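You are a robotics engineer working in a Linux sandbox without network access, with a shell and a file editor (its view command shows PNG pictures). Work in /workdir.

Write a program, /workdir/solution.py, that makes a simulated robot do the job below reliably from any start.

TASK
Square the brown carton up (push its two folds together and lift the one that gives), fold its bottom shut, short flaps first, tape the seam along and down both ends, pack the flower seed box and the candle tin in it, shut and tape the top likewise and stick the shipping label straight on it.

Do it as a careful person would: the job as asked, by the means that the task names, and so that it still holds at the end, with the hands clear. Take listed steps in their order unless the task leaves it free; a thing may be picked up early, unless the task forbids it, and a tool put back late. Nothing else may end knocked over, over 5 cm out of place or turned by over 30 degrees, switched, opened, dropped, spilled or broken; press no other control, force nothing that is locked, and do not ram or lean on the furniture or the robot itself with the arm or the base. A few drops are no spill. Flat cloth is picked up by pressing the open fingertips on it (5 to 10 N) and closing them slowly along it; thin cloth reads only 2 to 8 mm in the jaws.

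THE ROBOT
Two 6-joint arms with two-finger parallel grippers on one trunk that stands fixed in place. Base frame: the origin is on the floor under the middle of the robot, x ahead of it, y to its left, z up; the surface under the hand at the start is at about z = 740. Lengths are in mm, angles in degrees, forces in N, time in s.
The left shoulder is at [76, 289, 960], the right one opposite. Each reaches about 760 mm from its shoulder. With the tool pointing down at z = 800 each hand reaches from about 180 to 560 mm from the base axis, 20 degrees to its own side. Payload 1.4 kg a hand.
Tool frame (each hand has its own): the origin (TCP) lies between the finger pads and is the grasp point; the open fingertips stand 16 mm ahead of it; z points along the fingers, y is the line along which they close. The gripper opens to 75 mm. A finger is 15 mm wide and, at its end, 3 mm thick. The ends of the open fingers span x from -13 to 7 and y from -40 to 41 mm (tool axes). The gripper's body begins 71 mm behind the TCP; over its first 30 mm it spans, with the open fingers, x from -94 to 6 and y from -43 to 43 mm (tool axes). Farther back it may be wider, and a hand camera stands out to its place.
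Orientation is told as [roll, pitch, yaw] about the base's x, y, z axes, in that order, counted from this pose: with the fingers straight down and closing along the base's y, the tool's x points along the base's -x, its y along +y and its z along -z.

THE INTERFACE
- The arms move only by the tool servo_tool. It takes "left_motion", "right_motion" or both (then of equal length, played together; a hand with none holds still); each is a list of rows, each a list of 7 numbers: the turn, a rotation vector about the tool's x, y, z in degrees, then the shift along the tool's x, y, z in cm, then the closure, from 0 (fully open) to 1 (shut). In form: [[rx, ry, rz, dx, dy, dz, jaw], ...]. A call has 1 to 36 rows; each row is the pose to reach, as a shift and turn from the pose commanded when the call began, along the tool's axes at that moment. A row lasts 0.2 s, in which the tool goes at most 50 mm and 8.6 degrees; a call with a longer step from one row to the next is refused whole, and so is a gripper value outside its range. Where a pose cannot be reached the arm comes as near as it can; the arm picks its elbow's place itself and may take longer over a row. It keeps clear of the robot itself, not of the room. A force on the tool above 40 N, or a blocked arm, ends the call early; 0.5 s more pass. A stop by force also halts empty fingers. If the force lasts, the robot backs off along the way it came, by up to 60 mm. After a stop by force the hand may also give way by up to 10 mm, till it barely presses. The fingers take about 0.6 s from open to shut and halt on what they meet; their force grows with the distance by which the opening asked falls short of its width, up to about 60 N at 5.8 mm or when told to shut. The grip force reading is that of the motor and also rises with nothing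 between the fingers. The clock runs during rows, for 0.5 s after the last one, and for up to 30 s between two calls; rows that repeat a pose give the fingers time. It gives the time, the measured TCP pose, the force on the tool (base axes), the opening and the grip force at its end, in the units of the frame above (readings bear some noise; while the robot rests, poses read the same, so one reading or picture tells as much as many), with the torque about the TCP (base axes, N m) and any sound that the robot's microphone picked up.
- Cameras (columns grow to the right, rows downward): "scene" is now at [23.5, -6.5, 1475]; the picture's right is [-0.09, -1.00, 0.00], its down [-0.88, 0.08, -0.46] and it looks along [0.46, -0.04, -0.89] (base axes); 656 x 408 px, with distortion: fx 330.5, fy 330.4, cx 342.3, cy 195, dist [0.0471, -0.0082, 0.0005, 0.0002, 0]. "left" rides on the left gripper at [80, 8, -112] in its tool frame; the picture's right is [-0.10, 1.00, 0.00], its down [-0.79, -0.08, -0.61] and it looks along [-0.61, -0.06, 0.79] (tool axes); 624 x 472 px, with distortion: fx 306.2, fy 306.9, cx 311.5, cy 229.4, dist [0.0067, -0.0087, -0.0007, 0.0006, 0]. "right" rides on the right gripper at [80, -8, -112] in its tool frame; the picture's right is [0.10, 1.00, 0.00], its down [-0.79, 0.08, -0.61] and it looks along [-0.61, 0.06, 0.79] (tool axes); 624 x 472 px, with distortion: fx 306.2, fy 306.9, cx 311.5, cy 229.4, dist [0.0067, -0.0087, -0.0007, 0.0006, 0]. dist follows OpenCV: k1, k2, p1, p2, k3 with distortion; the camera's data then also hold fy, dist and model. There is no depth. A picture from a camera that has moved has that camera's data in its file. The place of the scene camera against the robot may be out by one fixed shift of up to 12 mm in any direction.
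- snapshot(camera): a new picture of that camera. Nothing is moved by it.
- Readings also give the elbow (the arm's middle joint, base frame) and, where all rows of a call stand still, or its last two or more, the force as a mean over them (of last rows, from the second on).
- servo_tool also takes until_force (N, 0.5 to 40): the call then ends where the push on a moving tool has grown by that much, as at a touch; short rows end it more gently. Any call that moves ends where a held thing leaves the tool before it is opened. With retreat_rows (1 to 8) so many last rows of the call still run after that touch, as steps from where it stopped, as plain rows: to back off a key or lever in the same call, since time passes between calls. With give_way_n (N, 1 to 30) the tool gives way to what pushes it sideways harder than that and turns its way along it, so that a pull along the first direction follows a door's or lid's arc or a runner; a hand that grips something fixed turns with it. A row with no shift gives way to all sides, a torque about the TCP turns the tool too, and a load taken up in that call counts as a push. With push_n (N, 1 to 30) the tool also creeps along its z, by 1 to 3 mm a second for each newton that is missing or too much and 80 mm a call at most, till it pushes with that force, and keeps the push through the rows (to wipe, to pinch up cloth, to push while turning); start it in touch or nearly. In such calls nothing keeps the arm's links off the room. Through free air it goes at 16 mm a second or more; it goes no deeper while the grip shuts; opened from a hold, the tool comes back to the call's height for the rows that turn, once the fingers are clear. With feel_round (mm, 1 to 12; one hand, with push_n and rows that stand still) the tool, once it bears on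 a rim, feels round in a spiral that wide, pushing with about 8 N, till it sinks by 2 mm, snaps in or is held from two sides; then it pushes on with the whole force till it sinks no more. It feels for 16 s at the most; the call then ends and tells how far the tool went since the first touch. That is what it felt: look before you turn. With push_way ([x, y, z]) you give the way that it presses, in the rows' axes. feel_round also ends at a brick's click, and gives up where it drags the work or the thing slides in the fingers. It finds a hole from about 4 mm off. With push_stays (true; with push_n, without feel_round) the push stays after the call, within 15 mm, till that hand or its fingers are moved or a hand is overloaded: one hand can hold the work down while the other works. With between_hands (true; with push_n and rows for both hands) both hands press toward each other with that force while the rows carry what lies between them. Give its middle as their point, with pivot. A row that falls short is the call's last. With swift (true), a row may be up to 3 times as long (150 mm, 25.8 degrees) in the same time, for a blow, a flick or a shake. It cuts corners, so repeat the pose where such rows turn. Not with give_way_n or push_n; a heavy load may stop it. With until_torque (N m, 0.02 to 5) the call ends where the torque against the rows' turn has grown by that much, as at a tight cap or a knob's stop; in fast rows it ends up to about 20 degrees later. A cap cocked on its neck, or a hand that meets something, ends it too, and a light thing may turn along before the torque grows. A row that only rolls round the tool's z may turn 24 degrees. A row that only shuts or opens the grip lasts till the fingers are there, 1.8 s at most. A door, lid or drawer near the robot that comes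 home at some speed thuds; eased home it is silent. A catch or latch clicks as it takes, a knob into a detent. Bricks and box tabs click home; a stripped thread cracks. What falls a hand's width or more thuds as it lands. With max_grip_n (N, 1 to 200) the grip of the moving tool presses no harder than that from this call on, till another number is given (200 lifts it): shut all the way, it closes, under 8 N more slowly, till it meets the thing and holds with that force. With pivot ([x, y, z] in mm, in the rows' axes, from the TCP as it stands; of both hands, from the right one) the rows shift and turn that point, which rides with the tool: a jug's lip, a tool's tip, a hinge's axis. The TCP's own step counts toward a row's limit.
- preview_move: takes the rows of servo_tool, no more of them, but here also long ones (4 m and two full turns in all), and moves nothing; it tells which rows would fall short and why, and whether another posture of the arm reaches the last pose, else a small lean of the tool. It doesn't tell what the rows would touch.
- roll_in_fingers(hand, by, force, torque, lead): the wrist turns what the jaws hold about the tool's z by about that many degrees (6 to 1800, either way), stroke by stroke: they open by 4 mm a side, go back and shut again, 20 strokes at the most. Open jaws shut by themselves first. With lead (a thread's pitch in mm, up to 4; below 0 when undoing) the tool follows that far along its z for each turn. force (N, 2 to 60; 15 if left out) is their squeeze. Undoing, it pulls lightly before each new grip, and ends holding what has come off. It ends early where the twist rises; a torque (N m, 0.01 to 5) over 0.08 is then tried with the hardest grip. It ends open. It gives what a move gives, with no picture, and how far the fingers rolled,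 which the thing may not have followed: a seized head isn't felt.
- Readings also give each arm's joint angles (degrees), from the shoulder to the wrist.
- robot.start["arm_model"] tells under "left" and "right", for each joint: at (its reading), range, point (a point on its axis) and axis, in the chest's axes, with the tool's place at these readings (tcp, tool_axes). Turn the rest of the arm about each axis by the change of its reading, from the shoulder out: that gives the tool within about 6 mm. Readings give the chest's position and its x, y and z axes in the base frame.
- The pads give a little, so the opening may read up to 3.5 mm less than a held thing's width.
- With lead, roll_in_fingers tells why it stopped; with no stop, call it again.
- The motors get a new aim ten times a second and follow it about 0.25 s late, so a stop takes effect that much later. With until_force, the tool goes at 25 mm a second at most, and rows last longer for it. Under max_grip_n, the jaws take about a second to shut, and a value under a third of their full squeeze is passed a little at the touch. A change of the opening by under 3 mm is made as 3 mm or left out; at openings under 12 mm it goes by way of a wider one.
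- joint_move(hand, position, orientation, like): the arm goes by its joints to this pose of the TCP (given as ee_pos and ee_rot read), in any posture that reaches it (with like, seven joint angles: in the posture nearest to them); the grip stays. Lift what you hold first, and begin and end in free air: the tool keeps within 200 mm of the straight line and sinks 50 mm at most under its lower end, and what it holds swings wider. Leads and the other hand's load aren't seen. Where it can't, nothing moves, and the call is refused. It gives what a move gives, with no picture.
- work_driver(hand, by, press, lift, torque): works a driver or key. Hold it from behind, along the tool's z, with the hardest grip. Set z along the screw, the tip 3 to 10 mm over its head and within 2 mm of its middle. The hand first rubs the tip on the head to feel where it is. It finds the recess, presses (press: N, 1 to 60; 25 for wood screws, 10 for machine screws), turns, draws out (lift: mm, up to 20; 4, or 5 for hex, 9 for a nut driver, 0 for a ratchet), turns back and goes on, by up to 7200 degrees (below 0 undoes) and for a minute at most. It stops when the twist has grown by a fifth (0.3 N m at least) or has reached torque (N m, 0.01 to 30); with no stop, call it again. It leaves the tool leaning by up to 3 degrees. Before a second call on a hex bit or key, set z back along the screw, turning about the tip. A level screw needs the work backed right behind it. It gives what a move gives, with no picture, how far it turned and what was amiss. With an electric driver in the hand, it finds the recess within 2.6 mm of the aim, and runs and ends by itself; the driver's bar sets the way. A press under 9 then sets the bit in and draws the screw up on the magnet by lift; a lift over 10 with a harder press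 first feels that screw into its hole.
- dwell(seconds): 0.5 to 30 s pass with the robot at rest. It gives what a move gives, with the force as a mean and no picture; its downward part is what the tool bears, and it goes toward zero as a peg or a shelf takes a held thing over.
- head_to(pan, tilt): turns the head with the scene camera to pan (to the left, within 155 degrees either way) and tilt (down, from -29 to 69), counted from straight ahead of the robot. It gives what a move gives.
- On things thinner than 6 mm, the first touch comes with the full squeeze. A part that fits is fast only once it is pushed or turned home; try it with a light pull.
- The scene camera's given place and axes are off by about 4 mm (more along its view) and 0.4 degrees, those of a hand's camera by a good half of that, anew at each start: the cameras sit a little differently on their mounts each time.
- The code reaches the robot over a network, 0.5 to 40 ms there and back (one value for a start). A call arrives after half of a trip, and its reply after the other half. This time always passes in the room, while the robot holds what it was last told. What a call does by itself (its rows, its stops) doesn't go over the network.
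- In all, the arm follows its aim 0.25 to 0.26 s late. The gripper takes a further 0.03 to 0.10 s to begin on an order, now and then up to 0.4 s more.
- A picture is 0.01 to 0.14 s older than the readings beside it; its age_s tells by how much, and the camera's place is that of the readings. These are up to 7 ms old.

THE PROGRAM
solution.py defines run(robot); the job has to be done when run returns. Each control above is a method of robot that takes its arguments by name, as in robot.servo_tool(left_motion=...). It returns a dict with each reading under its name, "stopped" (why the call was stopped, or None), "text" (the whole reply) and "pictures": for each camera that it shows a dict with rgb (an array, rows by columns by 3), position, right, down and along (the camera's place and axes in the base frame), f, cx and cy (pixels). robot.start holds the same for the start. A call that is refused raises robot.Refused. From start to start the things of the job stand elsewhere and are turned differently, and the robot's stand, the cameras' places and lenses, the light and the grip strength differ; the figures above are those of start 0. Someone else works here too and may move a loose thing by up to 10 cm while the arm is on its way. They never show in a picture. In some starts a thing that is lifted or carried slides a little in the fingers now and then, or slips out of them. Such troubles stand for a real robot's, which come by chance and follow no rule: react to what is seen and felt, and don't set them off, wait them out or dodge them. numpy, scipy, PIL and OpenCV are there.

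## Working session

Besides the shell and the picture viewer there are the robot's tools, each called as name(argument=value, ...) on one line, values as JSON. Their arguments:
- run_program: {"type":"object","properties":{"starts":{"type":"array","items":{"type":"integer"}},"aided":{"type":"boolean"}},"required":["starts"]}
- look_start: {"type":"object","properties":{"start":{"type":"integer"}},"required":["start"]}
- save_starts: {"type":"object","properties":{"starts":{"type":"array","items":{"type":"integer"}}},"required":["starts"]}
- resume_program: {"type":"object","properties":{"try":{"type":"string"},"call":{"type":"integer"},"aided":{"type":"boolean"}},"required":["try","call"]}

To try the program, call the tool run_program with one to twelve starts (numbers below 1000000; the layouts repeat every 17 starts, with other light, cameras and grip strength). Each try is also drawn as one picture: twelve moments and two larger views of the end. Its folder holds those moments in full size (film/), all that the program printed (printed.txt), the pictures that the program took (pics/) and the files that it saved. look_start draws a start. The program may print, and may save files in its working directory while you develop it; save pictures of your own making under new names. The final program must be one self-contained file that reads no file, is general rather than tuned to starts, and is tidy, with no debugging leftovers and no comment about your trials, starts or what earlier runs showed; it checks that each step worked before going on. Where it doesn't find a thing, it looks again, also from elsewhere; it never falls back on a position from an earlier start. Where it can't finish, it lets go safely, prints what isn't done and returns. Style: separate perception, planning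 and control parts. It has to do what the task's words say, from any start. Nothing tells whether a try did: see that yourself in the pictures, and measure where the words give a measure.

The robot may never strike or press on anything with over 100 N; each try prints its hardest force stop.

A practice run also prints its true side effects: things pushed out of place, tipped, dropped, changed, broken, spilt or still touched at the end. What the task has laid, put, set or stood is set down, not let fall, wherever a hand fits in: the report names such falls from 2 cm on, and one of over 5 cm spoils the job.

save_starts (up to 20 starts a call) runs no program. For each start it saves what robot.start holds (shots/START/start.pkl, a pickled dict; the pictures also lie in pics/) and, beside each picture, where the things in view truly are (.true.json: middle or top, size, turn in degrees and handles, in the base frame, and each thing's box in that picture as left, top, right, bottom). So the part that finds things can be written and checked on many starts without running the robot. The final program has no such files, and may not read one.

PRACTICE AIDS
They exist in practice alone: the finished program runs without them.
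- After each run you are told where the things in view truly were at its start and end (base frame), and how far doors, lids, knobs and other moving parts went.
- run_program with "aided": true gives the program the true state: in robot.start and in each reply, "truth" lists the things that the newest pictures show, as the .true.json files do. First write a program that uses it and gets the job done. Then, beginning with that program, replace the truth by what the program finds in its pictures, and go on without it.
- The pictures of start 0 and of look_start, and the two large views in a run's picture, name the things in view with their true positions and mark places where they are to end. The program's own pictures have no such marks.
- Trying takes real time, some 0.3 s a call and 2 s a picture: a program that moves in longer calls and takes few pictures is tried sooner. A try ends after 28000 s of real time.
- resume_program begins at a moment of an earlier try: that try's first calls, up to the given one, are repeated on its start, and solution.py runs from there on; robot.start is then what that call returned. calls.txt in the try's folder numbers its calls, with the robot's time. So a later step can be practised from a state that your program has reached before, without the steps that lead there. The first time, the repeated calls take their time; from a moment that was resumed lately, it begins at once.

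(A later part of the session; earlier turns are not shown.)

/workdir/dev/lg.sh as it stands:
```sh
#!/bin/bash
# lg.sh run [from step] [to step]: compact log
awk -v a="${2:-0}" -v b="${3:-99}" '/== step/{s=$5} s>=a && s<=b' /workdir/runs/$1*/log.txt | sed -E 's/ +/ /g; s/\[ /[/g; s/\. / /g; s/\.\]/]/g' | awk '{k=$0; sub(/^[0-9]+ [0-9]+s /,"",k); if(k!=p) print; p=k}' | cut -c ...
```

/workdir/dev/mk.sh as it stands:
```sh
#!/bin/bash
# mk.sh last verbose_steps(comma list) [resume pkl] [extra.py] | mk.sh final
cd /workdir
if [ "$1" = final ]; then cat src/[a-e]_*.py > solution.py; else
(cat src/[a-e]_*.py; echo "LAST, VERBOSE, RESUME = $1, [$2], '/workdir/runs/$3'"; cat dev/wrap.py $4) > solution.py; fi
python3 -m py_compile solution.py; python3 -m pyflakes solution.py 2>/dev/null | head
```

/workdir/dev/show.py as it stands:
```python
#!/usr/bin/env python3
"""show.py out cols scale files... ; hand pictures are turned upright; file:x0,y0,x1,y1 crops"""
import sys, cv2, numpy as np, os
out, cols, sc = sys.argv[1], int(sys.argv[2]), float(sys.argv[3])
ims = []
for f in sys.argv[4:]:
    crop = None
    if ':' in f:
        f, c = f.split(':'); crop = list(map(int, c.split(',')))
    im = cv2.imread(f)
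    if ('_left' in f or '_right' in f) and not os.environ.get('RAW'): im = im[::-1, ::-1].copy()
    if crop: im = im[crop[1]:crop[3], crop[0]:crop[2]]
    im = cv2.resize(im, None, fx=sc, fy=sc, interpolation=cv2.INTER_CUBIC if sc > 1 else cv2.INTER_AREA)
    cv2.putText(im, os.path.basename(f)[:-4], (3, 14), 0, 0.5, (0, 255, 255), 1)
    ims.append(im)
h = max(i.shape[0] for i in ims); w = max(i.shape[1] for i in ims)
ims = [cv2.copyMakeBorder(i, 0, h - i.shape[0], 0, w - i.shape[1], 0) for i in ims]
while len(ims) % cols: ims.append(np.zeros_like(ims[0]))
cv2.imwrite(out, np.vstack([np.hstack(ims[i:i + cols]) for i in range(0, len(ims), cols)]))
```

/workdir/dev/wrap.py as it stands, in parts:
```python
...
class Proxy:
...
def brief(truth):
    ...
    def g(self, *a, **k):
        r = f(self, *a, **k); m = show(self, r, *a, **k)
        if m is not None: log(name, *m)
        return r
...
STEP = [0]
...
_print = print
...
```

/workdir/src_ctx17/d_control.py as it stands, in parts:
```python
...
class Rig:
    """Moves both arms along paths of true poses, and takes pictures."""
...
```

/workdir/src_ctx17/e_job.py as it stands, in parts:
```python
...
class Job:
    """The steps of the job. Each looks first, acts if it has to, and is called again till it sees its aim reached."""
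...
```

```bash
cd /workdir
dev/mk.sh final; grep -n "def observe" -B14 -A48 src/e_job.py; grep -n "def fetch(" -B32 -A75 src/e_job.py
```

```text
225-                    break
226-            self.rig.robot.head_to(pan=self.HEAD[0], tilt=self.HEAD[1])
227-            self.view = None
228-        if seen.quality < least:
229-            raise Trouble(f'the {name} is not to be seen')
230-        return seen
231-
232-    def fit_carton(self, view, state):
233-        if state == 'flat':
234-            return find_flat_carton(view)
235-        shape, extra, spread, _ = self.STATES[state]
236-        yaws, extra = (range(-120, 60, 12), (90, *self.flaps)) if extra is None else (range(-48, 49, 12), extra)
237-        return find_carton(view, shape, self.carton.frame, yaws, extra, spread)
238-
239:    def observe(self, *states):
240-        """Finds the carton and tells in which of these states it is."""
241-        fits = {}
242-
243-        def finder(view):
244-            fits.update({state: self.fit_carton(view, state) for state in states})
245-            return fits[max(states, key=lambda state: fits[state].pixels * (1.01 if state == self.state else 1))]
246-
247-        self.carton = self.find('carton', finder)
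248-        self.state = next(state for state in states if fits[state] is self.carton)
249-        return self.state
250-
251-    def confirm(self):
252-        """With the hands about to touch the carton, checks that it still is where it was seen."""
253-        seen, view = self.carton, self.rig.look()
254-        shape = flat_shape if self.state == 'flat' else lambda: self.STATES[self.state][0](*seen.extra)
255-        if Match(view, shape, seen.frame, 40).share_seen(shape(), seen.frame) < 0.4:
256-            return
257-        now = refine(view, shape, seen.frame)
258-        if now.quality < 0.3 or apart(now.frame, seen.frame) > 16:
259-            raise Trouble('the carton has been moved')
260-
261-    def approach(self, hand, name, shape, frame, ready, gap):
262-        """Goes to a pose in a thing's frame and looks at the thing from there; gives the thing's frame."""
263-        for _ in range(3):
264-            self.go(hand, frame @ ready, gap)
265-            self.rig.settle(hand)
266-            seen = refine(self.rig.look(hand), shape, frame, margin=60)
267-            if seen.quality < 0.4 or apart(seen.frame, frame, 0) > 35:
268-                break
269-            found = pose(seen.frame[:3, 3], frame[:3, :3]) if shape is tin_shape else seen.frame
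270-            if apart(found, frame) < 18:
271-                return found
272-            frame = found
273-        raise Trouble(f'the {name} has been moved')
274-
275-    def reach_for(self, hand, name, shape, frame, ready, grip, gap):
276-        """Lowers the open hand round a thing, with a last look before the fingers pass its top; gives the thing's frame."""
277-        rig, frame = self.rig, self.approach(hand, name, shape, frame, ready, gap)
278-        way = [frame @ blend(grip, ready, height / (ready[2, 3] - grip[2, 3])) for height in (34, 11, 0)]
279-        rig.move({hand: way[0]}, 15)
280-        rig.settle(hand, tries=1)
281-        seen = refine(rig.look(hand), shape, frame)
282-        if seen.quality < 0.35 or apart(seen.frame @ grip, frame @ grip, 0) > 12:
283-            raise Trouble(f'the {name} has been moved')
284-        for goal in way[1:]:
285-            rig.move({hand: goal}, 10)
286-            if rig.arm[hand].lag[2] < -9:
287-                raise Trouble(f'the {hand} hand has come down on something')
414-            seen = item.find(self.overview())
415-            inside = seen.frame is None or np.all(np.abs(apply(inv(self.carton.frame), seen.frame[:3, 3])[:2]) < (125, 100))
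416-            item.packed = inside or seen.quality < 0.5
417-            return item.packed
418-        if not self.relocate(self.places.top_across):
419-            return False
420-        item.frame = self.find(item.name, item.find).frame
421-        grip, ease = self.best_grip('left', item, [item.lean], [0])
422-        if ease < 2:
423-            self.move_item(item)
424-            return False
425-        self.pick('left', item, *grip)
426-        way = [reach_in(facing(self.carton.frame, -90), *point) for point in item.way]
427-        self.go('left', way[0], gentle=True)
428-        rig.settle('left')
429-        self.confirm()
430-        for goal in way[1:]:
431-            rig.move(dict(left=goal), 10, 3)
432-            if rig.held_up('left', 18):
433-                raise Trouble(f'the {item.name} does not go in')
434-        self.release('left', item.size[1] + 7)
435-        item.packed = True
436-        rig.move(dict(left=way[-2::-1]), 12, 3)
437-        return False
438-
439-    # From a flat carton to a tube that stands bottom up.
440-
441-    def ready_to_square(self):
442-        frame = self.carton.frame
443-        room = comfort(self.rig.right, lift_pose(frame, 275, 0), hand_balls(7), self.at_table())
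444-        return apart(frame, self.places.flat, 200) < (32 if room > 1 else 12)
445-
446:    def fetch(self):
447-        """Drags the flat carton to its place with the fingertips, keeping away from the back of the table."""
448-        rig = self.rig
449-        self.observe('flat')
450-        start, goal = self.carton.frame, self.places.flat
451-        if self.ready_to_square():
452-            return True
453-        touches = plan_drag(rig.arm, start, goal, self.at_table())
454-
455-        def at(frame, z):
456-            return {hand: drag_pose(rig.arm[hand], frame, spot, z, pitch) for hand, (spot, pitch) in touches.items()}
457-
458-        if len(touches) == 1:
459-            goal = pose(blend(start, goal, 0.45)[:3, 3], start[:3, :3])
460-            way = line(start, goal, 10)
461-        else:
462-            beyond = blend(start, goal, 1 + min(12 / apart(start, goal, 0), 1.2))
463-            near, far = sorted((start, beyond), key=lambda frame: frame[0, 3])
464-            bend = blend(on_table(near[0, 3], far[1, 3], yaw_of(goal)), near, 0.25)
465-            way = line(start, bend, 10, 2.5) + line(bend, beyond, 10, 2.5)
466-        for hand, ready in at(start, 60).items():
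467-            self.go(hand, ready, 0)
468-        rig.move(at(start, 22), 15)
469-        rig.settle(*touches)
470-        self.confirm()
471-        rig.move(at(start, 8), rows=4, push=dict.fromkeys(touches, -(8 - 2 * len(touches)) * Z))
472-        rig.play({hand: [at(frame, 8)[hand] for frame in way] for hand in touches})
473-        rig.press(2, **dict.fromkeys(touches, 0 * Z))
474-        self.carton.frame = goal
475-        rig.move(at(goal, 70), 20)
476-        return False
477-
478-    def square(self):
479-        """Pushes the two folds together, lifts the one that gives and bends the tube past square, as it springs back."""
480-        rig = self.rig
481-        if self.observe('flat', 'lying') == 'lying':
482-            corner, flat = self.carton.extra[0], self.carton.frame @ spin(-90)
483-            if corner > 80:
484-                return True
485-        elif not self.fetch():
486-            return False
487-        else:
488-            corner, flat = 0.0, self.carton.frame
489-        styles = list(product((45, 38, 52), (0, 12, 24, -12), (0, -15, -30)))
490-        options = [[stop_pose(flat, u, z, style) for u, z in ((-132, 60), (-113, 1), (-150, 3))] for style in styles]
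491-        costs = [0.1 * abs(tilt - 45) + 0.05 * abs(heading) + 0.05 * abs(v) for tilt, heading, v in styles]
492-        style = styles[best_of(rig.left, options, costs, 0, self.at_table())[0]]
493-        along = flat[:3, 0]
494-
495-        def stop(u, z):
496-            return stop_pose(flat, u, z, style)
497-
498-        def begin(out):
499-            return arc_pose(flat, corner - 8, 150, out) if corner else lift_pose(flat, 267 + out / 4, 2 * out - 28)
500-
501-        self.go('left', stop(-132, 60), 0)
502-        self.go('right', begin(45), 7)
503-        rig.move(dict(left=stop(-127, 12), right=begin(20)), 15)
504-        rig.settle(*HANDS)
505-        self.confirm()
506-        rig.move(dict(left=stop(-127, 0), right=begin(20 if corner else 13.5)), 3, push=dict(left=-2 * Z, right=-1 * Z))
507-        if not corner:
508-            rig.move(dict(left=stop(-113, 1), right=lift_pose(flat, 264, -1)), rows=6,
509-                     push=dict(left=6 * along - 4 * Z, right=-6 * along - 2 * Z))
510-            rig.move(dict(left=stop(-113, 1), right=lift_pose(flat, 264, 10)), rows=4,
511-                     push=dict(left=self.squeeze * (along - 0.35 * Z), right=-self.squeeze * along))
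512-            self.squeeze = min(self.squeeze + 4, 27)
513-        for angle, force in ((12, 12), (25, 6), (45, 3), (70, 1), (90, 0)):
514-            if angle > corner:
515-                rig.move(dict(left=stop(-113, 1), right=arc_pose(flat, angle, np.interp(angle, (45, 90), (150, 143)))), 10,
516-                         push=dict(left=force * along - 4 * Z, right=-force * along))
517-        rig.move(dict(right=arc_pose(flat, 95, 141, 6)), rows=3, push=dict(right=-4 * Z))
518-        rig.move(dict(left=stop(-113, 2)), push=dict(left=0 * Z))
519-        rig.move(dict(left=stop(-150, 3)), 8)
520-        rig.move(dict(left=[stop(-190, 90), stop(-260, 150)]), 25)
521-        for angle in (110, 125, 137):
```

```bash
cd /workdir && for f in runs/1[01]*/log.txt runs/120*/log.txt; do echo -n "$(echo $f | cut -d/ -f2 | sed 's/start//') "; grep TOUCH $f | head -1 | sed -E 's/.*TOUCH//; s/ +/ /g' | tr '\n' ' '; echo -n '; '; done; echo; dev/lg.sh 120_start167 7 7 | grep -v held_up | tail -22 | cut -c1-120; python3 dev/show.py tmp/s.png 3 2 runs/120_start167/pics/341_scene.png:190,110,400,280 runs/120_start167/pics/442_scene.png:190,110,400,280 runs/120_start167/pics/479_scene.png:190,110,400,280; ls runs/120_start167/film; ls runs/120_start167/pics | grep scene.png | sort -n | tail -22 | tr '\n' ' '
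```

```text
100_71 ; 101_73 ; 102_73 ; 103_82  [-2.2 1.8 -0.6] [ 1.3 -2.1 7.5] ; 103_84  [-6.6 3.4 -1.6] [-0.6 -0.8 8.4] ; 103_88  [-2.3 2.5 -1.7] [-1.1 -1.5 8.4] ; 103_90  [-1.3 1.7 0.9] [ 1.8 -1.9 8.5] ; 103_91  [ 0.5 -0.3 -0.2] [-0.2 -0.9 6.3] ; 103_92  [ 3.3 -0.2 -0.1] [ 0.2 -1.3 5.8] ; 103_95  [-0.6 1.6 -2.6] [ 2.4 -1.9 8.3] ; 103_98  [-1.5 3.4 -0.4] [ 1.6 -0.8 7.9] ; 104_82 ; 105_100  [ 1.4 2.5 -0.9] [-1. -1.2 5.6] ; 105_102 ; 105_103  [-1.1 2.2 0.7] [ 1.4 -1.5 8.3] ; 105_104  [0.3 1. 1.5] [ 0.3 -2.6 6.7] ; 105_106  [-4. 2.3 -0.3] [ 2.2 -1.8 8.8] ; 105_110  [1. 1. 1.1] [-0.2 -1.2 7.8] ; 105_111  [-1.6 2.1 0.9] [ 1.4 -0.9 7.9] ; 105_113  [-1.6 1.1 -1.3] [ 3.9 -2.4 7.7] ; 105_114  [0.3 0.8 0.6] [ 0.5 -0.8 4.1] ; 107_103 ; 108_114 ; 109_114 ; 110_114 ; 111_114 ; 112_114 ; 113_114 ; 114_115  [-1.2 1.6 -0.6] [ 1.1 -2.2 7.5] ; 114_118  [ 0.4 1.6 -1.3] [-1.5 -1.1 7.2] ; 114_119  [ 1.6 -0. -0.5] [-0.3 -1.2 5.8] ; 114_120  [1. 1.2 1.3] [ 0.6 -0.8 8.6] ; 114_122  [ 0.3 -1.2 -1.1] [ 1.4 -2.2 7.1] ; 114_124  [2.2 2.5 0.8] [ 2. -1.9 8.2] ; 114_127  [-1.6 2.2 -3.4] [-1.5 0.4 7. ] ; 114_133  [-1.5 -1. 0.2] [ 0.3 -2.1 7.6] ; 115_118 ; 116_118 ; 117_121  [-2.4 1. 0.6] [ 1.1 -1.1 6.9] ; 117_123  [-2. 1.9 0.2] [ 1.2 -0.9 6.6] ; 117_129  [-4. 3.3 -2.1] [ 1.6 -2.9 8.3] ; 117_132  [-2.9 2. -0.8] [ 0. -1.2 8. ] ; 117_135  [ 0.8 2.1 -0.2] [-0.6 -1.2 8. ] ; 117_139  [-1.8 1.4 -0.4] [ 0.2 -1.8 8. ] ; 117_152  [-1.8 0.6 -1.5] [-0.4 -1.8 8.3] ; 118_121 ; 120_158  [-3.8 1.5 0.3] [ 0.8 -2.5 8.1] ; 120_167  [-0.3 0.6 -0.3] [ 0.9 -2.1 7.4] ; 
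479 538s !! trouble: the carton has been moved
492 551s find carton [406.8 58.8 -85.9] [] q0.94
492 551s observe flat
492 551s find carton [406.8 58.8 -85.9] [] q0.94
505 562s refit q0.96 d17
505 562s !! trouble: the carton has been moved
518 575s find carton [401.2 63.7 -83 ] [] q0.94
518 575s observe flat
518 575s find carton [401.2 63.7 -83 ] [] q0.94
527 585s refit q0.96 d16
540 600s find carton [442.3 -117.8 -82.8] [] q0.96
540 600s observe flat
540 600s find carton [442.3 -117.8 -82.8] [] q0.96
549 610s refit q0.95 d4
551 612s play TOUCH [0.1 0.7 -0.2] [0.6 -3.1 7.2]
553 614s play TOUCH [1.2 -3.5 1.3] [0.3 5.5 7.9]
589 662s find carton [451.5 -20.8 -87.9] [] q0.67
589 662s observe flat
589 662s find carton [451.5 -20.8 -87.9] [] q0.67
602 674s refit q0.95 d65
602 674s !! trouble: the carton has been moved
614 686s !! not done: square the carton up
00_0s.png
01_43s.png
02_96s.png
03_147s.png
04_218s.png
05_288s.png
06_378s.png
07_440s.png
08_514s.png
09_562s.png
10_610s.png
11_686s.png
260_scene.png 274_scene.png 323_scene.png 333_scene.png 375_scene.png 388_scene.png 401_scene.png 412_scene.png 425_scene.png 436_scene.png 477_scene.png 488_scene.png 501_scene.png 514_scene.png 527_scene.png 540_scene.png 553_scene.png 562_scene.png 575_scene.png 584_scene.png 625_scene.png 638_scene.png [ WARN:0@0.007] global loadsave.cpp:275 findDecoder imread_('runs/120_start167/pics/341_scene.png'): can't open/read file: check file path/integrity
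Traceback (most recent call last):
  File "/workdir/dev/show.py", line 12, in <module>
    if crop: im = im[crop[1]:crop[3], crop[0]:crop[2]]
                  ~~^^^^^^^^^^^^^^^^^^^^^^^^^^^^^^^^^^
TypeError: 'NoneType' object is not subscriptable
```

```bash
cd /workdir && r=runs/120_start167; c=:190,110,400,280; python3 dev/show.py tmp/s.png 3 2 $r/pics/333_scene.png:230,90,440,260 $r/film/06_378s.png$c $r/pics/375_scene.png$c $r/pics/477_scene.png$c $r/pics/514_scene.png$c $r/pics/625_scene.png$c; sed -n 521,535p src/e_job.py; grep -n "def stop_pose" -B3 -A30 src/c_planning.py; grep -n "def flat_shape" -A12 src/b_perception.py; grep -n "def find_flat_carton" -A22 src/b_perception.py; grep -n "^def search" -A22 src/b_perception.py; ls dev
```

```text
        for angle in (110, 125, 137):
            rig.move(dict(right=arc_pose(flat, angle, 143)), 8, push=dict(right=-4 * Z if angle < 120 else -3 * Z))
        rig.dwell(17)
        rig.move(dict(right=[arc_pose(flat, angle, 143) for angle in (130, 115, 100, 90)]), 10, push=dict(right=-1 * Z))
        rig.move(dict(right=[arc_pose(flat, 80, 170), lift_pose(flat, 200, 200)]), 10, push=dict(right=0 * Z))
        self.state, self.carton.frame = 'lying', flat @ spin(90)
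        return False

    def tip_up(self, goal, far, height):
        """Pinches the upper flap and tips the carton onto its far end; the flap stays in the hand."""
        rig = self.rig
        tipping = Tipping(self.carton.frame, goal, far, height)
        self.go('right', flap_ready(tipping.frame, height, 55), 45)
        rig.move(dict(right=flap_ready(tipping.frame, height, 7)))
        rig.settle('right')
250-    return dict(left=left, right=right)
251-
252-
253:def stop_pose(flat, u, z, style):
254-    """The left fingertip as a stop at the fold that stays down."""
255-    tilt, heading, v = style
256-    s, c = sincos(tilt)
257-    return fingertip(flat, (u, v, z), rz(heading) @ aim((s, 0, -c), -Y))
258-
259-
260-def lift_pose(flat, u, z, tilt=45.0):
261-    """The right fingertips at the fold that lifts."""
262-    s, c = sincos(tilt)
263-    return fingertip(flat, (u, 0, z), aim(rz(-15) @ (-s, 0, -c), rz(-5) @ -Y))
264-
265-
266-def arc_pose(flat, angle, radius, out=5.0):
267-    """The right fingertips on the rising wall; past the upright they stand steeper."""
268-    s, c = sincos(angle)
269-    return lift_pose(flat, 110 + radius * c + out * s, CARD + radius * s - out * c, min(45, 72 - 0.3 * angle))
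270-
271-
272-def flap_ready(frame, height, lift, depth=96.0):
273-    """The right hand before the upper flap of a carton whose open end faces the robot."""
274-    return frame @ pose((-51 - depth, 0, height + lift), ry(24) @ aim(X, -Y))
275-
276-
277-class Tipping:
278-    """Tips a carton whose open end faces the robot onto its far end, by the upper flap."""
279-
280-    def __init__(self, frame, goal, far, height):
281-        self.frame, self.far, self.height = frame, far, height
282-        self.end = goal @ shift(-far - height / 2, 0, 0)
283-
139:def flat_shape():
140-    return dict(card=[corners((-110, -126, 0), (260, 126, 10))])
141-
142-
143-def lying_shape(corner=90.0):
144-    """The open tube on a long wall; the frame lies under that wall's middle, x along the tube."""
145-    s, c = sincos(corner)
146-    middle = pose((0, -SHORT / 2 * c, (SHORT * s + CARD) / 2), np.column_stack([-Y, Z, -X]))
147-    return dict(card=[apply(middle, solid) for solid in carton_solids(corner)])
148-
149-
150-def standing_shape(taped):
151-    """The carton with its tube upright, on open flaps or on its taped bottom; x along the seam."""
471:def find_flat_carton(view):
472-    """The flat carton: its frame lies under the lower long wall's middle, x toward the fold that lifts."""
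473-    middles = around([(450, -180)], 300, 15, range(-150, -29, 6))
474-    seen = search(view, flat_shape, [frame @ shift(-75, 0, 0) for frame in middles])
475-    x = place_of(facing(seen.frame @ shift(75, 0, 0), -90) @ shift(-75, 0, 0))
476-    for reach in (6, 3) if seen.quality > 0.5 else ():
477-        edges = flat_edges(view, view.T, on_table(*x), reach)
478-        if len(edges[0]) > 30:
479-            x = least_squares(lambda y: flat_misfit(view, view.T, on_table(*y), edges), x, loss='cauchy').x
480-    return Seen(on_table(*x), (), seen.quality, seen.pixels)
481-
482-
483-FINGERTIPS = np.array([(2.5, -38.6, 14), (2.5, 38.6, 14)])
484-
485-
486-def find_fingertips(views):
487-    """Pixel positions of the open fingertips, which stay put in a hand's pictures; None if they are not clear."""
488-    grey = np.max([view.smooth.mean(-1) for view in views], 0)
489-    k = np.arange(-16, 16.1, 0.25)
490-    tips = []
491-    for expected in views[0].project(apply(views[0].tool, FINGERTIPS), views[0].told):
492-        grid = np.stack(np.meshgrid(k, k), -1) + expected
493-        patch = sample(grey, grid)
284:def search(view, shape, frames):
285-    """The best fit of a shape, starting from the most promising of these frames."""
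286-    layers, frames = shape(), np.array(frames).reshape(-1, 4, 4)
287-    if not len(frames):
288-        return Seen(None, (), -1.0)
289-    tries = []
290-    for i in np.argsort(-promise(view, layers, frames))[:400]:
291-        if len(tries) < 3 and all(apart(frames[i], frame, 60) > 35 for frame in tries):
292-            tries.append(frames[i])
293-    best = max((refine(view, shape, frame) for frame in tries), key=lambda seen: seen.quality)
294-    return refine(view, shape, best.frame)
295-
296-
297-def around(places, reach, step, yaws):
298-    """Frames on the table in a grid round each place."""
299-    k = np.arange(-reach, reach + 1, step)
300-    turns = [on_table(0, 0, yaw) for yaw in yaws]
301-    return [shift(p[0] + x, p[1] + y, 0) @ turn for p in places for x in k for y in k for turn in turns]
302-
303-
304-def find_carton(view, shape, near, yaws, extra, spread):
305-    """The opened carton near a frame; its outlines at different yaws are alike, so several are fitted."""
306-    layers = shape(*extra)
b.sh
base.py
base_old.py
cam.py
ctl.py
ctl0.py
dbg.py
dry.py
ed.py
exp1.py
exp10.py
exp11.py
exp12.py
exp13.py
exp14.py
exp15.py
exp16.py
exp17.py
exp18.py
exp19.py
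exp2.py
exp20.py
exp21.py
exp22.py
exp23.py
exp24.py
exp25.py
exp26.py
exp27.py
exp28.py
exp29.py
exp3.py
exp30.py
exp4.py
exp5.py
exp6.py
exp7.py
exp8.py
exp9.py
exp9b.py
kin.py
kin_old.py
lg.sh
lib1.py
mk.sh
model.py
names.py
off.py
per.py
plan.py
rips.py
rl.sh
show.py
wall.py
wrap.py
x_body.py
x_fold.py
x_gun.py
x_label.py
x_lead.py
x_learn.py
x_once.py
x_probe.py
x_slide.py
x_text.py
```

View /workdir/tmp/s.png

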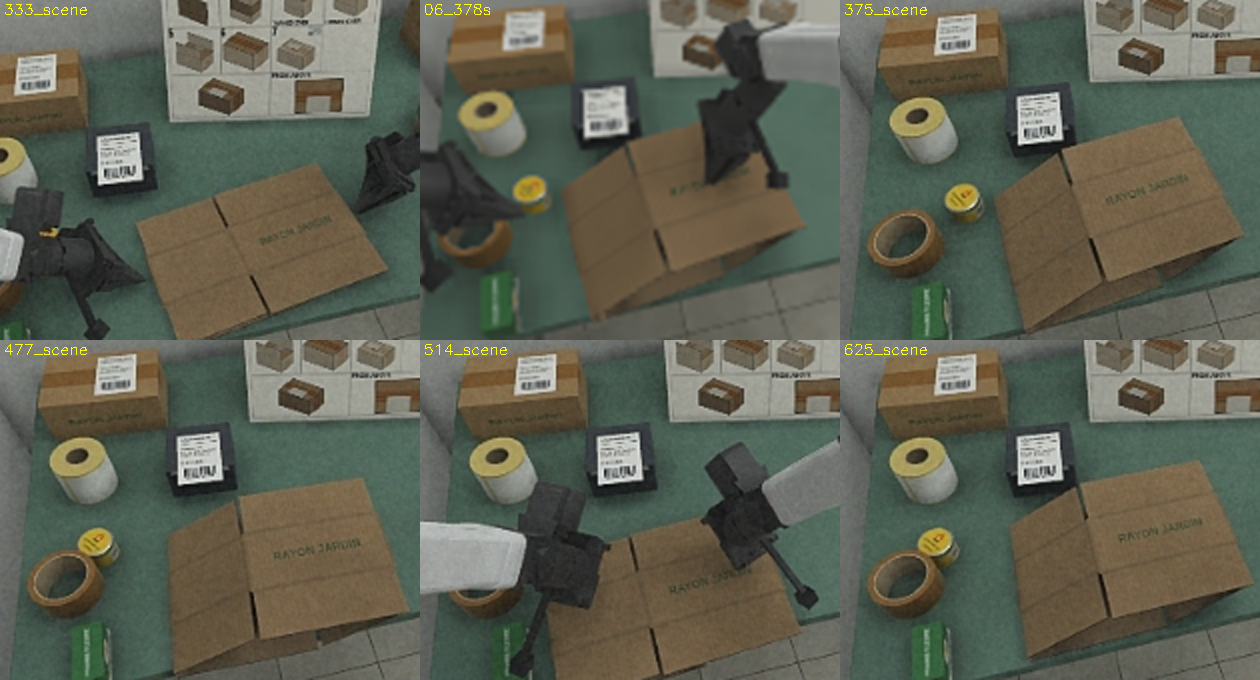

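```bash
cd /workdir && cat > dev/x_sq.py <<'EOF'
_play = Rig.play
def play(g, *a, **k):
    r = _play(g, *a, **k)
    if SQ[0] and STEP[0] == 7: g.robot.snapshot(camera='scene')
    return r
Rig.play = play
SQ = [0]
_confirm = Job.confirm
def confirm(j):
    SQ[0] += 1
    if SQ[0] > 1: raise RuntimeError('once')
    _confirm(j)
Job.confirm = confirm
EOF
dev/mk.sh 8 7 120_start167/state7.pkl dev/x_sq.py; grep -n "^class Rig" -A135 src/d_control.py
```

```text
78:class Rig:
79-    """Moves both arms along paths of true poses, and takes pictures."""
80-
81-    def __init__(self, robot):
82-        self.robot = robot
83-        self.arm = {hand: Arm(hand, robot.start) for hand in HANDS}
84-        self.left, self.right = self.arm['left'], self.arm['right']
85-        self.calibration = Calibration({hand: arm.told for hand, arm in self.arm.items()})
86-        self.sounds = []
87-
88-    def take(self, reply):
89-        self.sounds += str(reply.get('heard') or '').replace(',', ' ').split()
90-        for arm in self.arm.values():
91-            arm.update(reply)
92-        return reply
93-
94-    def dwell(self, seconds):
95-        self.take(self.robot.dwell(seconds=seconds))
96-
97-    def come_to_rest(self):
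98-        for _ in range(5):
99-            before = [arm.reading for arm in self.arm.values()]
100-            self.dwell(0.5)
101-            if all(apart(T, arm.reading) < 0.8 for T, arm in zip(before, self.arm.values())):
102-                break
103-
104-    def held_up(self, hand, by):
105-        """Tells whether a hand stays that far from its goal, also when it has stopped swinging."""
106-        if np.linalg.norm(self.arm[hand].lag) > by:
107-            self.come_to_rest()
108-        return np.linalg.norm(self.arm[hand].lag) > by
109-
110-    def look(self, camera='scene', with_loads=False):
111-        """Takes a picture and blanks the arms in it, and what they carry unless that is to be seen."""
112-        if camera in HANDS or with_loads:
113-            self.come_to_rest()
114-        picture = self.robot.snapshot(camera=camera)['pictures'][camera]
115-        view = View(picture, camera, self.arm[camera].reading if camera in HANDS else None)
116-        view.T = self.calibration.camera(view)
117-        for hand, arm in self.arm.items():
118-            view.hide(arm_solids(arm.model, arm.q, arm.width, NOTHING if with_loads else arm.carried, hand == camera))
119-        return view
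120-
121-    def send(self, commands, gaps, strict=False, **options):
122-        """Plays commanded poses. A strict move is left out if it would fall short."""
123-        before, rows = {hand: self.arm[hand].command for hand in commands}, []
124-        for i in range(len(next(iter(commands.values())))):
125-            parts = max(len(line(before[hand], path[i], 49, 8.4)) for hand, path in commands.items())
126-            rows += [{hand: (blend(before[hand], path[i], (k + 1) / parts), gaps[hand][i]) for hand, path in commands.items()}
127-                     for k in range(parts)]
128-            before = {hand: path[i] for hand, path in commands.items()}
129-        for first in range(0, len(rows), 36):
130-            chunk = rows[first:first + 36]
131-            motions = {f'{hand}_motion': [self.row(hand, *row[hand]) for row in chunk] for hand in commands}
132-            forecast = self.robot.preview_move(**motions)['text']
133-            if strict and 'fall short' in forecast:
134-                for hand in commands:
135-                    self.arm[hand].goal = self.arm[hand].pose
136-                raise OutOfReach('an arm has no free way')
137-            for hand in commands:
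138-                self.arm[hand].command, self.arm[hand].gap = chunk[-1][hand]
139-            reply = self.take(self.robot.servo_tool(**motions, **options))
140-            stopped = str(reply['stopped'] or '')
141-            let_go = re.search(r'row (\d+) \((\w+) hand\): the held thing left', stopped)
142-            harmless = not stopped or let_go and not self.arm[let_go[2]].gripping
143-            if let_go:
144-                self.arm[let_go[2]].gripping = False
145-            for hand in commands:
146-                if stopped or f'{hand} hand would fall short' in forecast or f'{hand} hand out of reach' in reply['text']:
147-                    self.resync(hand, harmless)
148-            if not harmless:
149-                raise Trouble(stopped.split(';')[0])
150-            if stopped:
151-                rest = rows[first + int(let_go[1]) - 1:]
152-                return self.send(*[{hand: [row[hand][i] for row in rest] for hand in commands} for i in (0, 1)], **options)
153-
154-    def row(self, hand, command, gap):
155-        step = inv(self.arm[hand].command) @ command
156-        return [float(x) for x in (*logr(step[:3, :3]), *step[:3, 3] / 10, np.clip(1 - gap / OPENING, 0, 1))]
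157-
158-    def resync(self, hand, keep_goal):
159-        """Makes the commanded pose known again after a move that did not end as told."""
160-        arm = self.arm[hand]
161-        goal, push = arm.goal, arm.push
162-        arm.forget()
163-        try:
164-            self.take(self.robot.joint_move(hand=hand, position=arm.command[:3, 3].tolist(),
165-                                            orientation=to_rpy(arm.command[:3, :3]).tolist()))
166-        except self.robot.Refused:
167-            pass
168-        if keep_goal:
169-            arm.goal, arm.push = goal, push
170-
171-    def play(self, paths, gaps=None, push=None, **options):
172-        """Follows one true pose a row with each hand."""
173-        n = max(len(path) for path in paths.values())
174-        commands, opening = {}, {}
175-        for hand, path in paths.items():
176-            arm = self.arm[hand]
177-            commands[hand] = arm.commands(list(path) + [path[-1]] * (n - len(path)), (push or {}).get(hand, arm.push))
178-            opening[hand] = np.broadcast_to((gaps or {}).get(hand, arm.gap), n)
179-        self.send(commands, opening, **options)
180-
181-    def move(self, goals, step=40.0, turn=7.0, rows=0, gaps=None, push=None):
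182-        """Straight lines to a pose, or through a list of poses, for each hand."""
183-        paths = {}
184-        for hand, stops in goals.items():
185-            before, paths[hand] = self.arm[hand].goal, []
186-            for T in stops if isinstance(stops, list) else [stops]:
187-                paths[hand] += line(before, T, step, turn, rows)
188-                before = T
189-        self.play(paths, gaps, push)
190-
191-    def press(self, rows=3, **forces):
192-        """Changes the hands' pushes where they stand."""
193-        self.play({hand: [self.arm[hand].goal] * rows for hand in forces}, push=forces)
194-
195-    def travel(self, hand, goal, obstacles, gap=None, gentle=False):
196-        """Goes to a pose through free air."""
197-        arm = self.arm[hand]
198-        gap = arm.gap if gap is None else gap
199-        balls = np.vstack([hand_balls(max(gap, arm.width)), arm.carried])
200-        obstacles = [*obstacles, *BODY, self.arm[OTHER[hand]].as_obstacle()]
201-        for margin in (25, 45, 70):
202-            way, miss = find_route(arm, arm.model.ik(arm.goal), arm.model.ik(goal), balls, obstacles, margin)
203-            if miss > margin:
204-                break
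205-            try:
206-                rows = rows_along(arm.model, way, *((25, 5) if gentle else (40, 7)))
207-                self.play({hand: rows}, {hand: gap}, {hand: 0 * Z}, strict=True)
208-            except OutOfReach:
209-                continue
210-            if self.held_up(hand, 18):
211-                arm.trim = np.zeros(6)
212-                self.resync(hand, False)
213-                self.move({hand: goal}, 10)
```

resume_program(try="120_start167", call=292, aided=true)

```text
start 167: the program ran to its end; ended at 384 s after 73 calls; force stops 0; side effects: none; picture: runs/121_start167/film.png
truly, at the start (base frame, mm): flower seed box middle [502.0, 65.0, 760.0], turned -51.0 degrees; brown carton inside top [506.0, -318.0, 818.0], turned -115.0 degrees; candle tin middle [425.0, -84.0, 761.0], turned -43.0 degrees; shipping label middle [657.0, 19.0, 815.0], turned -95.0 degrees; brown carton front bottom flap middle [466.0, -300.0, 742.0], turned to 0.0 degrees (shut 90.0, open 0.0); brown carton left bottom flap middle [484.0, -270.0, 748.0], turned to 0.0 degrees (shut 90.0, open 0.0); brown carton back bottom flap middle [404.0, -436.0, 751.0], turned to 0.0 degrees (shut 90.0, open 0.0); brown carton right bottom flap middle [393.0, -470.0, 744.0], turned to -0.0 degrees (shut 90.0, open 0.0); brown carton left wall middle [561.0, -305.0, 748.0], turned to 2.0 degrees (shut 90.0, open 0.0); brown carton back wall middle [484.0, -473.0, 751.0], turned to 178.0 degrees (shut 90.0, open 0.0); spare tape roll middle [485.0, 255.0, 764.0], turned -90.0 degrees; brown carton left top flap middle [639.0, -340.0, 748.0], turned to 0.0 degrees (shut 90.0, open 0.0); brown carton front top flap middle [628.0, -374.0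, 742.0], turned to 0.0 degrees (shut 90.0, open 0.0); brown carton back top flap middle [565.0, -510.0, 751.0], turned to 0.0 degrees (shut 90.0, open 0.0); label feeder middle [683.0, 17.0, 777.0], turned -95.0 degrees
truly, at the end (base frame, mm): brown carton middle [453.0, -119.0, 742.0], turned -80.0 degrees; flower seed box middle [357.0, 219.0, 760.0], turned 2.0 degrees; candle tin middle [542.0, 166.0, 761.0], turned -149.0 degrees; shipping label middle [657.0, 19.0, 815.0], turned -95.0 degrees; spare tape roll middle [485.0, 255.0, 764.0], turned -90.0 degrees; brown carton right bottom flap middle [388.0, -240.0, 819.0], turned to -0.0 degrees (shut 90.0, open 0.0); brown carton left bottom flap middle [351.0, -20.0, 819.0], turned to 0.4 degrees (shut 90.0, open 0.0); brown carton left wall middle [434.0, -6.0, 819.0], turned to 92.7 degrees (shut 90.0, open 0.0); brown carton back bottom flap middle [365.0, -127.0, 895.0], turned to 0.0 degrees (shut 90.0, open 0.0)
truly, parts that move: brown carton front bottom flap turns from 90 (shut) to 0 (open) degrees: 0 at the start, 0 to 0 on the way, 0 at the end; brown carton left bottom flap turns from 90 (shut) to 0 (open) degrees: 0 at the start, 0 to 0.4 on the way, 0.4 at the end; brown carton back bottom flap turns from 90 (shut) to 0 (open) degrees: 0 at the start, 0 to 0 on the way, 0 at the end; brown carton right bottom flap turns from 90 (shut) to 0 (open) degrees: -0 at the start, -0 to -0 on the way, -0 at the end; brown carton left wall turns from 90 (shut) to 0 (open) degrees: 2 at the start, 2 to 135 on the way, 92.7 at the end; brown carton back wall turns from 90 (shut) to 0 (open) degrees: 178 at the start, 45 to 178 on the way, 87.3 at the end; brown carton left top flap turns from 90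 (shut) to 0 (open) degrees: 0 at the start, 0 to 0 on the way, 0 at the end; brown carton front top flap turns from 90 (shut) to 0 (open) degrees: 0 at the start, 0 to 0 on the way, 0 at the end
[7:292] end [365, 383.8]
```

```bash
cd /workdir && grep -E 'play|pic' runs/121_start167/log.txt | grep -v TOUCH | cut -d' ' -f3- | cut -c1-150 | tail -46; sed -n 1,76p src/d_control.py
```

```text
play L 439,20,802 lag -4,1,-1 F -2,1,0 |
play R 496,-394,802 lag -9,7,1 F 1,-1,0 |
play L 438,15,755 lag -3,2,-2 F 0,-1,0 | R 483,-383,753 lag 3,2,-1 F 1,0,1 |
play L 432,17,750 lag 3,-1,3 F 2,0,-1 | R 487,-381,751 lag -1,0,2 F -3,1,1 |
play L 432,18,749 lag 3,-1,4 F -1,0,0 | R 486,-380,754 lag 0,-1,-1 F -4,2,1 |
play L 436,16,753 lag -1,1,0 F 0,0,0 |
   pic w=2
play L 436,17,741 lag -1,0,0 F -1,2,3 | R 487,-381,749 lag -1,2,-9 F -1,-2,3 |
   pic w=2
play L 436,2,741 lag 0,1,1 F -2,7,4 | R 487,-372,749 lag -2,-1,-9 F 1,-6,3 |
   pic w=2
play L 436,0,742 lag 1,2,0 F -4,14,4 | R 486,-368,752 lag -1,-5,-2 F 4,-16,0 |
   pic w=3
play L 436,1,742 lag 0,2,0 F -2,13,3 | R 485,-367,770 lag -1,0,0 F 1,-12,1 |
   pic w=10
play L 436,2,741 lag 0,1,1 F -2,8,5 | R 487,-364,801 lag -4,7,2 F 2,-8,1 |
   pic w=12
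play L 437,4,740 lag 0,-1,1 F -1,6,6 | R 491,-352,846 lag -11,23,1 F 0,-8,2 |
   pic w=12
play L 438,7,740 lag -2,-5,1 F -1,5,7 | R 477,-280,881 lag -5,5,-1 F 1,-2,1 |
   pic w=66 c[453, -106, 742] y-82 t0
play L 438,8,740 lag -2,-5,2 F 0,4,6 | R 471,-227,893 lag -4,2,-6 F 0,-2,2 |
   pic w=88 c[453, -106, 743] y-81 t1
play R 469,-215,892 lag -4,1,-7 F 0,-1,6 |
   pic w=93 c[453, -106, 743] y-81 t1
play L 439,7,742 lag -2,-4,1 F 0,4,1 |
   pic w=93 c[453, -106, 743] y-81 t1
play L 434,40,743 lag -2,0,0 F 1,-1,-1 |
   pic w=93 c[452, -106, 742] y-81 t0
play L 421,151,893 lag -3,-3,-2 F 0,0,0 |
   pic w=93 c[452, -106, 742] y-81 t0
play R 461,-171,884 lag -2,-5,-3 F 1,0,4 |
   pic w=110
play R 454,-137,866 lag 1,-6,-1 F -2,0,2 |
   pic w=126 c[452, -106, 742] y-81 t0
play R 454,-116,851 lag -1,-4,-5 F -2,-1,6 |
   pic w=135
play R 470,-222,892 lag -4,-4,-5 F -2,0,2 |
   pic w=96
play R 500,-314,937 lag -23,4,3 F -4,2,-1 |
   pic w=93 c[453, -119, 742] y-80 t0
play R 204,-523,985 lag -3,2,-9 F 1,-1,1 |
   pic w=93 c[453, -119, 742] y-80 t0
play L 215,301,987 lag 2,-1,-1 F 1,0,1 |
   pic w=93 c[453, -119, 742] y-80 t0
   pic w=93 c[453, -119, 742] y-80 t0
# ========================================================================================= control

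class OutOfReach(Trouble):
    """A move was not made because an arm would have fallen short."""


class Arm:
    """State of one arm: what was commanded, what is read, and the calibration between them."""
    FRICTION = vec(0.2, 0.6, 0.6, 0.35, 0.35, 0.4)
    STIFFNESS = np.radians(vec(80, 80, 80, 10, 10, 10))

    def __init__(self, name, start):
        self.name = name
        self.model = self.told = ArmModel(start['arm_model'][name], np.array(start['chest position']))
        self.offset, self.trim = np.zeros(6), np.zeros(6)
        self.carry()
        self.update(start)
        self.forget()
        self.gap, self.gripping = self.width, False

    def update(self, reply):
        self.reading = pose(reply[f'{self.name}_ee_pos'], from_rpy(reply[f'{self.name}_ee_rot']))
        self.width = float(reply[f'{self.name}_grip_width'])

    def calibrate(self, calibration):
        self.model, self.offset, _ = calibration.arm(self.name, calibration.x)
        self.goal = self.pose

    def carry(self, balls=NOTHING, load=(0, 0, 0, 0), point=(0, 0, 14)):
        """Tells the shape and the weight (place, N) of what the tool holds, and the point with which it pushes."""
        self.carried, self.load, self.point = balls, vec(*load), vec(*point)

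    def forget(self):
        self.command, self.goal, self.lead, self.push = self.reading, self.pose, np.zeros(6), np.zeros(3)

    def learn(self):
        """Takes what the joints lack of their goals into the trim."""
        error = self.model.ik(self.goal) - self.q
        self.trim = np.clip(self.trim + 0.8 * error, -3, 3)
        self.lead = np.clip(self.lead + 1.5 * error, -self.FRICTION, self.FRICTION)

    def needed_push(self, way, most):
        """The push, mainly along a way, that would bring the tool's point to its goal against a steady resistance."""
        J = self.model.jacobian(self.q, self.point)
        compliance = J.T @ (J / self.STIFFNESS[:, None]) / (1000 * math.radians(1))
        force = self.push + 0.8 * np.linalg.solve(compliance, self.lag)
        aside = force - force @ way * way
        along = self.push @ way + 0.8 * self.lag @ way / (way @ compliance @ way)
        return np.clip(along, 0, most) * way + aside * 3.5 / max(np.linalg.norm(aside), 3.5)

    @property
    def lag(self):
        return apply(self.goal, self.point) - apply(self.pose, self.point)

    @property
    def q(self):
        return self.told.ik(self.reading) + self.offset

    @property
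    def pose(self):
        return self.model.fk(self.q)

    def as_obstacle(self):
        return OtherArm(self.model, self.q, self.width, self.carried)

    def commands(self, path, push):
        """What to command so that the tool truly follows the path, against its friction and a growing push."""
        before, out = self.model.ik(self.goal), []
        for q, force in zip(self.model.ik(np.array(path)), np.linspace(self.push, push, len(path) + 1)[1:]):
            self.lead = np.clip(self.lead + 3 * (q - before), -self.FRICTION, self.FRICTION)
            before = q
            torques = self.model.torques(q, force, self.point) + self.model.torques(q, self.load[3] * Z, self.load[:3])
            out.append(self.told.bent(q - self.offset + self.lead + self.trim + torques / self.STIFFNESS))
        self.goal, self.push = path[-1], np.array(push, float)
        return list(self.told.fk(np.clip(out, self.told.lo + 1, self.told.hi - 1)))
```

```bash
cd /workdir && sed -n '300,332p' runs/120_start167/calls.txt | grep -v preview | tr '\n' ';'; cat > dev/x_peek.py <<'EOF'
def run(robot):
    s = robot.start
    _print({k: s[k] for k in s if k.endswith(('ee_pos', 'grip_width', 't_force'))})
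    for c in ('right', 'left', 'scene'): r = robot.snapshot(camera=c); _print(brief(r['truth']))
EOF
dev/mk.sh 8 7 120_start167/state7.pkl dev/x_peek.py
```

```text
300 337.7 s servo_tool;301 337.7 s snapshot;303 339.4 s servo_tool;305 341.1 s servo_tool;307 342.4 s servo_tool;309 343.6 s servo_tool;311 344.9 s servo_tool;313 346.8 s servo_tool;315 348.7 s servo_tool;317 350.5 s servo_tool;319 351.7 s servo_tool;321 352.4 s servo_tool;323 353.9 s servo_tool;325 356.1 s servo_tool;327 357.6 s servo_tool;329 359.2 s servo_tool;331 360.5 s servo_tool;332 378.0 s dwell;
```

resume_program(try="120_start167", call=319, aided=true)

```text
start 167: the program ran to its end; ended at 352 s after 3 calls; force stops 0; side effects: wo carton right is still touched; wo carton left is still touched; picture: runs/122_start167/film.png
truly, at the start (base frame, mm): flower seed box middle [502.0, 65.0, 760.0], turned -51.0 degrees; brown carton inside top [506.0, -318.0, 818.0], turned -115.0 degrees; candle tin middle [425.0, -84.0, 761.0], turned -43.0 degrees; shipping label middle [657.0, 19.0, 815.0], turned -95.0 degrees; brown carton front bottom flap middle [466.0, -300.0, 742.0], turned to 0.0 degrees (shut 90.0, open 0.0); brown carton left bottom flap middle [484.0, -270.0, 748.0], turned to 0.0 degrees (shut 90.0, open 0.0); brown carton back bottom flap middle [404.0, -436.0, 751.0], turned to 0.0 degrees (shut 90.0, open 0.0); brown carton right bottom flap middle [393.0, -470.0, 744.0], turned to -0.0 degrees (shut 90.0, open 0.0); brown carton left wall middle [561.0, -305.0, 748.0], turned to 2.0 degrees (shut 90.0, open 0.0); brown carton back wall middle [484.0, -473.0, 751.0], turned to 178.0 degrees (shut 90.0, open 0.0); spare tape roll middle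 [485.0, 255.0, 764.0], turned -90.0 degrees; brown carton left top flap middle [639.0, -340.0, 748.0], turned to 0.0 degrees (shut 90.0, open 0.0); brown carton front top flap middle [628.0, -374.0, 742.0], turned to 0.0 degrees (shut 90.0, open 0.0); brown carton back top flap middle [565.0, -510.0, 751.0], turned to 0.0 degrees (shut 90.0, open 0.0); label feeder middle [683.0, 17.0, 777.0], turned -95.0 degrees
truly, at the end (base frame, mm): brown carton middle [455.0, -107.0, 743.0], turned -82.0 degrees; flower seed box middle [357.0, 219.0, 760.0], turned 2.0 degrees; candle tin middle [542.0, 166.0, 761.0], turned -149.0 degrees; shipping label middle [657.0, 19.0, 815.0], turned -95.0 degrees; brown carton left wall middle [438.0, 10.0, 821.0], turned to 95.1 degrees (shut 90.0, open 0.0); brown carton right wall middle [470.0, -212.0, 819.0], turned to 95.1 degrees (shut 90.0, open 0.0); brown carton left top flap middle [522.0, 22.0, 821.0], turned to 0.0 degrees (shut 90.0, open 0.0); brown carton left bottom flap middle [354.0, -3.0, 821.0], turned to 0.4 degrees (shut 90.0, open 0.0); brown carton right bottom flap middle [386.0, -224.0, 818.0], turned to -0.0 degrees (shut 90.0, open 0.0); brown carton right top flap middle [554.0, -199.0, 818.0], turned to -0.1 degrees (shut 90.0, open 0.0); brown carton back wall middle [453.0, -95.0, 896.0], turned to 84.9 degrees (shut 90.0, open 0.0); brown carton front top flap middle [543.0, -94.0, 743.0], turned to 0.0 degrees (shut 90.0, open 0.0); brown carton front bottom flap middle [367.0, -120.0, 743.0], turned to 0.0 degrees (shut 90.0, open 0.0); brown carton back bottom flap middle [365.0, -108.0, 896.0], turned to 0.0 degrees (shut 90.0, open 0.0); brown carton back top flap middle [541.0, -82.0, 896.0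], turned to 0.5 degrees (shut 90.0, open 0.0); spare tape roll middle [485.0, 255.0, 764.0], turned -90.0 degrees
truly, parts that move: brown carton front bottom flap turns from 90 (shut) to 0 (open) degrees: 0 at the start, 0 to 0 on the way, 0 at the end; brown carton left bottom flap turns from 90 (shut) to 0 (open) degrees: 0 at the start, 0 to 0.4 on the way, 0.4 at the end; brown carton back bottom flap turns from 90 (shut) to 0 (open) degrees: 0 at the start, 0 to 0 on the way, 0 at the end; brown carton right bottom flap turns from 90 (shut) to 0 (open) degrees: -0 at the start, -0 to -0 on the way, -0 at the end; brown carton left wall turns from 90 (shut) to 0 (open) degrees: 2 at the start, 2 to 95.1 on the way, 95.1 at the end; brown carton back wall turns from 90 (shut) to 0 (open) degrees: 178 at the start, 84.9 to 178 on the way, 84.9 at the end; brown carton left top flap turns from 90 (shut) to 0 (open) degrees: 0 at the start, 0 to 0 on the way, 0 at the end; brown carton front top flap turns from 90 (shut) to 0 (open) degrees: 0 at the start, 0 to 0 on the way, 0 at the end
{'left_ee_pos': [438.1, 11.4, 756.3], 'left_force': [-2.2, 3.0, 6.6], 'left_grip_width': 0.0, 'right_ee_pos': [471.6, -222.5, 902.6], 'right_force': [1.8, -1.9, 6.0], 'right_grip_width': 8.0}
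w=95 c[455, -107, 743] y-82 t1
w=95 c[455, -107, 743] y-82 t1
w=95 c[455, -107, 743] y-82 t1
```

resume_program(try="120_start167", call=325, aided=true)

```text
start 167: the program ran to its end; ended at 356 s after 3 calls; force stops 0; side effects: none; picture: runs/123_start167/film.png
truly, at the start (base frame, mm): flower seed box middle [502.0, 65.0, 760.0], turned -51.0 degrees; brown carton inside top [506.0, -318.0, 818.0], turned -115.0 degrees; candle tin middle [425.0, -84.0, 761.0], turned -43.0 degrees; shipping label middle [657.0, 19.0, 815.0], turned -95.0 degrees; brown carton front bottom flap middle [466.0, -300.0, 742.0], turned to 0.0 degrees (shut 90.0, open 0.0); brown carton left bottom flap middle [484.0, -270.0, 748.0], turned to 0.0 degrees (shut 90.0, open 0.0); brown carton back bottom flap middle [404.0, -436.0, 751.0], turned to 0.0 degrees (shut 90.0, open 0.0); brown carton right bottom flap middle [393.0, -470.0, 744.0], turned to -0.0 degrees (shut 90.0, open 0.0); brown carton left wall middle [561.0, -305.0, 748.0], turned to 2.0 degrees (shut 90.0, open 0.0); brown carton back wall middle [484.0, -473.0, 751.0], turned to 178.0 degrees (shut 90.0, open 0.0); spare tape roll middle [485.0, 255.0, 764.0], turned -90.0 degrees; brown carton left top flap middle [639.0, -340.0, 748.0], turned to 0.0 degrees (shut 90.0, open 0.0); brown carton front top flap middle [628.0, -374.0, 742.0], turned to 0.0 degrees (shut 90.0, open 0.0); brown carton back top flap middle [565.0, -510.0, 751.0], turned to 0.0 degrees (shut 90.0, open 0.0); label feeder middle [683.0, 17.0, 777.0], turned -95.0 degrees
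truly, at the end (base frame, mm): brown carton middle [446.0, -56.0, 742.0], turned -82.0 degrees; flower seed box middle [357.0, 219.0, 760.0], turned 2.0 degrees; candle tin middle [542.0, 166.0, 761.0], turned -149.0 degrees; shipping label middle [657.0, 19.0, 815.0], turned -95.0 degrees; brown carton right wall middle [465.0, -188.0, 815.0], turned to 72.5 degrees (shut 90.0, open 0.0); brown carton right bottom flap middle [381.0, -200.0, 815.0], turned to -0.0 degrees (shut 90.0, open 0.0); brown carton right top flap middle [549.0, -177.0, 815.0], turned to -0.1 degrees (shut 90.0, open 0.0); brown carton back wall middle [452.0, -100.0, 889.0], turned to 107.5 degrees (shut 90.0, open 0.0); brown carton left wall middle [434.0, 33.0, 816.0], turned to 72.5 degrees (shut 90.0, open 0.0); brown carton back bottom flap middle [364.0, -112.0, 889.0], turned to 0.0 degrees (shut 90.0, open 0.0); brown carton back top flap middle [540.0, -87.0, 888.0], turned to 0.5 degrees (shut 90.0, open 0.0); brown carton left top flap middle [518.0, 45.0, 816.0], turned to 0.0 degrees (shut 90.0, open 0.0); brown carton left bottom flap middle [350.0, 21.0, 816.0], turned to 0.4 degrees (shut 90.0, open 0.0); spare tape roll middle [485.0, 255.0, 764.0], turned -90.0 degrees; brown carton front bottom flap middle [358.0, -68.0, 742.0], turned to 0.0 degrees (shut 90.0, open 0.0); brown carton front top flap middle [534.0, -43.0, 742.0], turned to 0.0 degrees (shut 90.0, open 0.0)
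truly, parts that move: brown carton front bottom flap turns from 90 (shut) to 0 (open) degrees: 0 at the start, 0 to 0 on the way, 0 at the end; brown carton left bottom flap turns from 90 (shut) to 0 (open) degrees: 0 at the start, 0 to 0.4 on the way, 0.4 at the end; brown carton back bottom flap turns from 90 (shut) to 0 (open) degrees: 0 at the start, 0 to 0 on the way, 0 at the end; brown carton right bottom flap turns from 90 (shut) to 0 (open) degrees: -0 at the start, -0 to -0 on the way, -0 at the end; brown carton left wall turns from 90 (shut) to 0 (open) degrees: 2 at the start, 2 to 95.1 on the way, 72.5 at the end; brown carton back wall turns from 90 (shut) to 0 (open) degrees: 178 at the start, 84.9 to 178 on the way, 107.5 at the end; brown carton left top flap turns from 90 (shut) to 0 (open) degrees: 0 at the start, 0 to 0 on the way, 0 at the end; brown carton front top flap turns from 90 (shut) to 0 (open) degrees: 0 at the start, 0 to 0 on the way, 0 at the end
{'left_ee_pos': [417.7, 155.6, 905.8], 'left_force': [-1.3, -0.1, -0.3], 'left_grip_width': 0.0, 'right_ee_pos': [470.7, -227.0, 895.8], 'right_force': [0.3, -0.9, 0.6], 'right_grip_width': 7.4}
w=83 c[450, -82, 742] y-82 t0
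w=77 c[448, -68, 742] y-82 t0
w=74 c[447, -60, 742] y-82 t0
```

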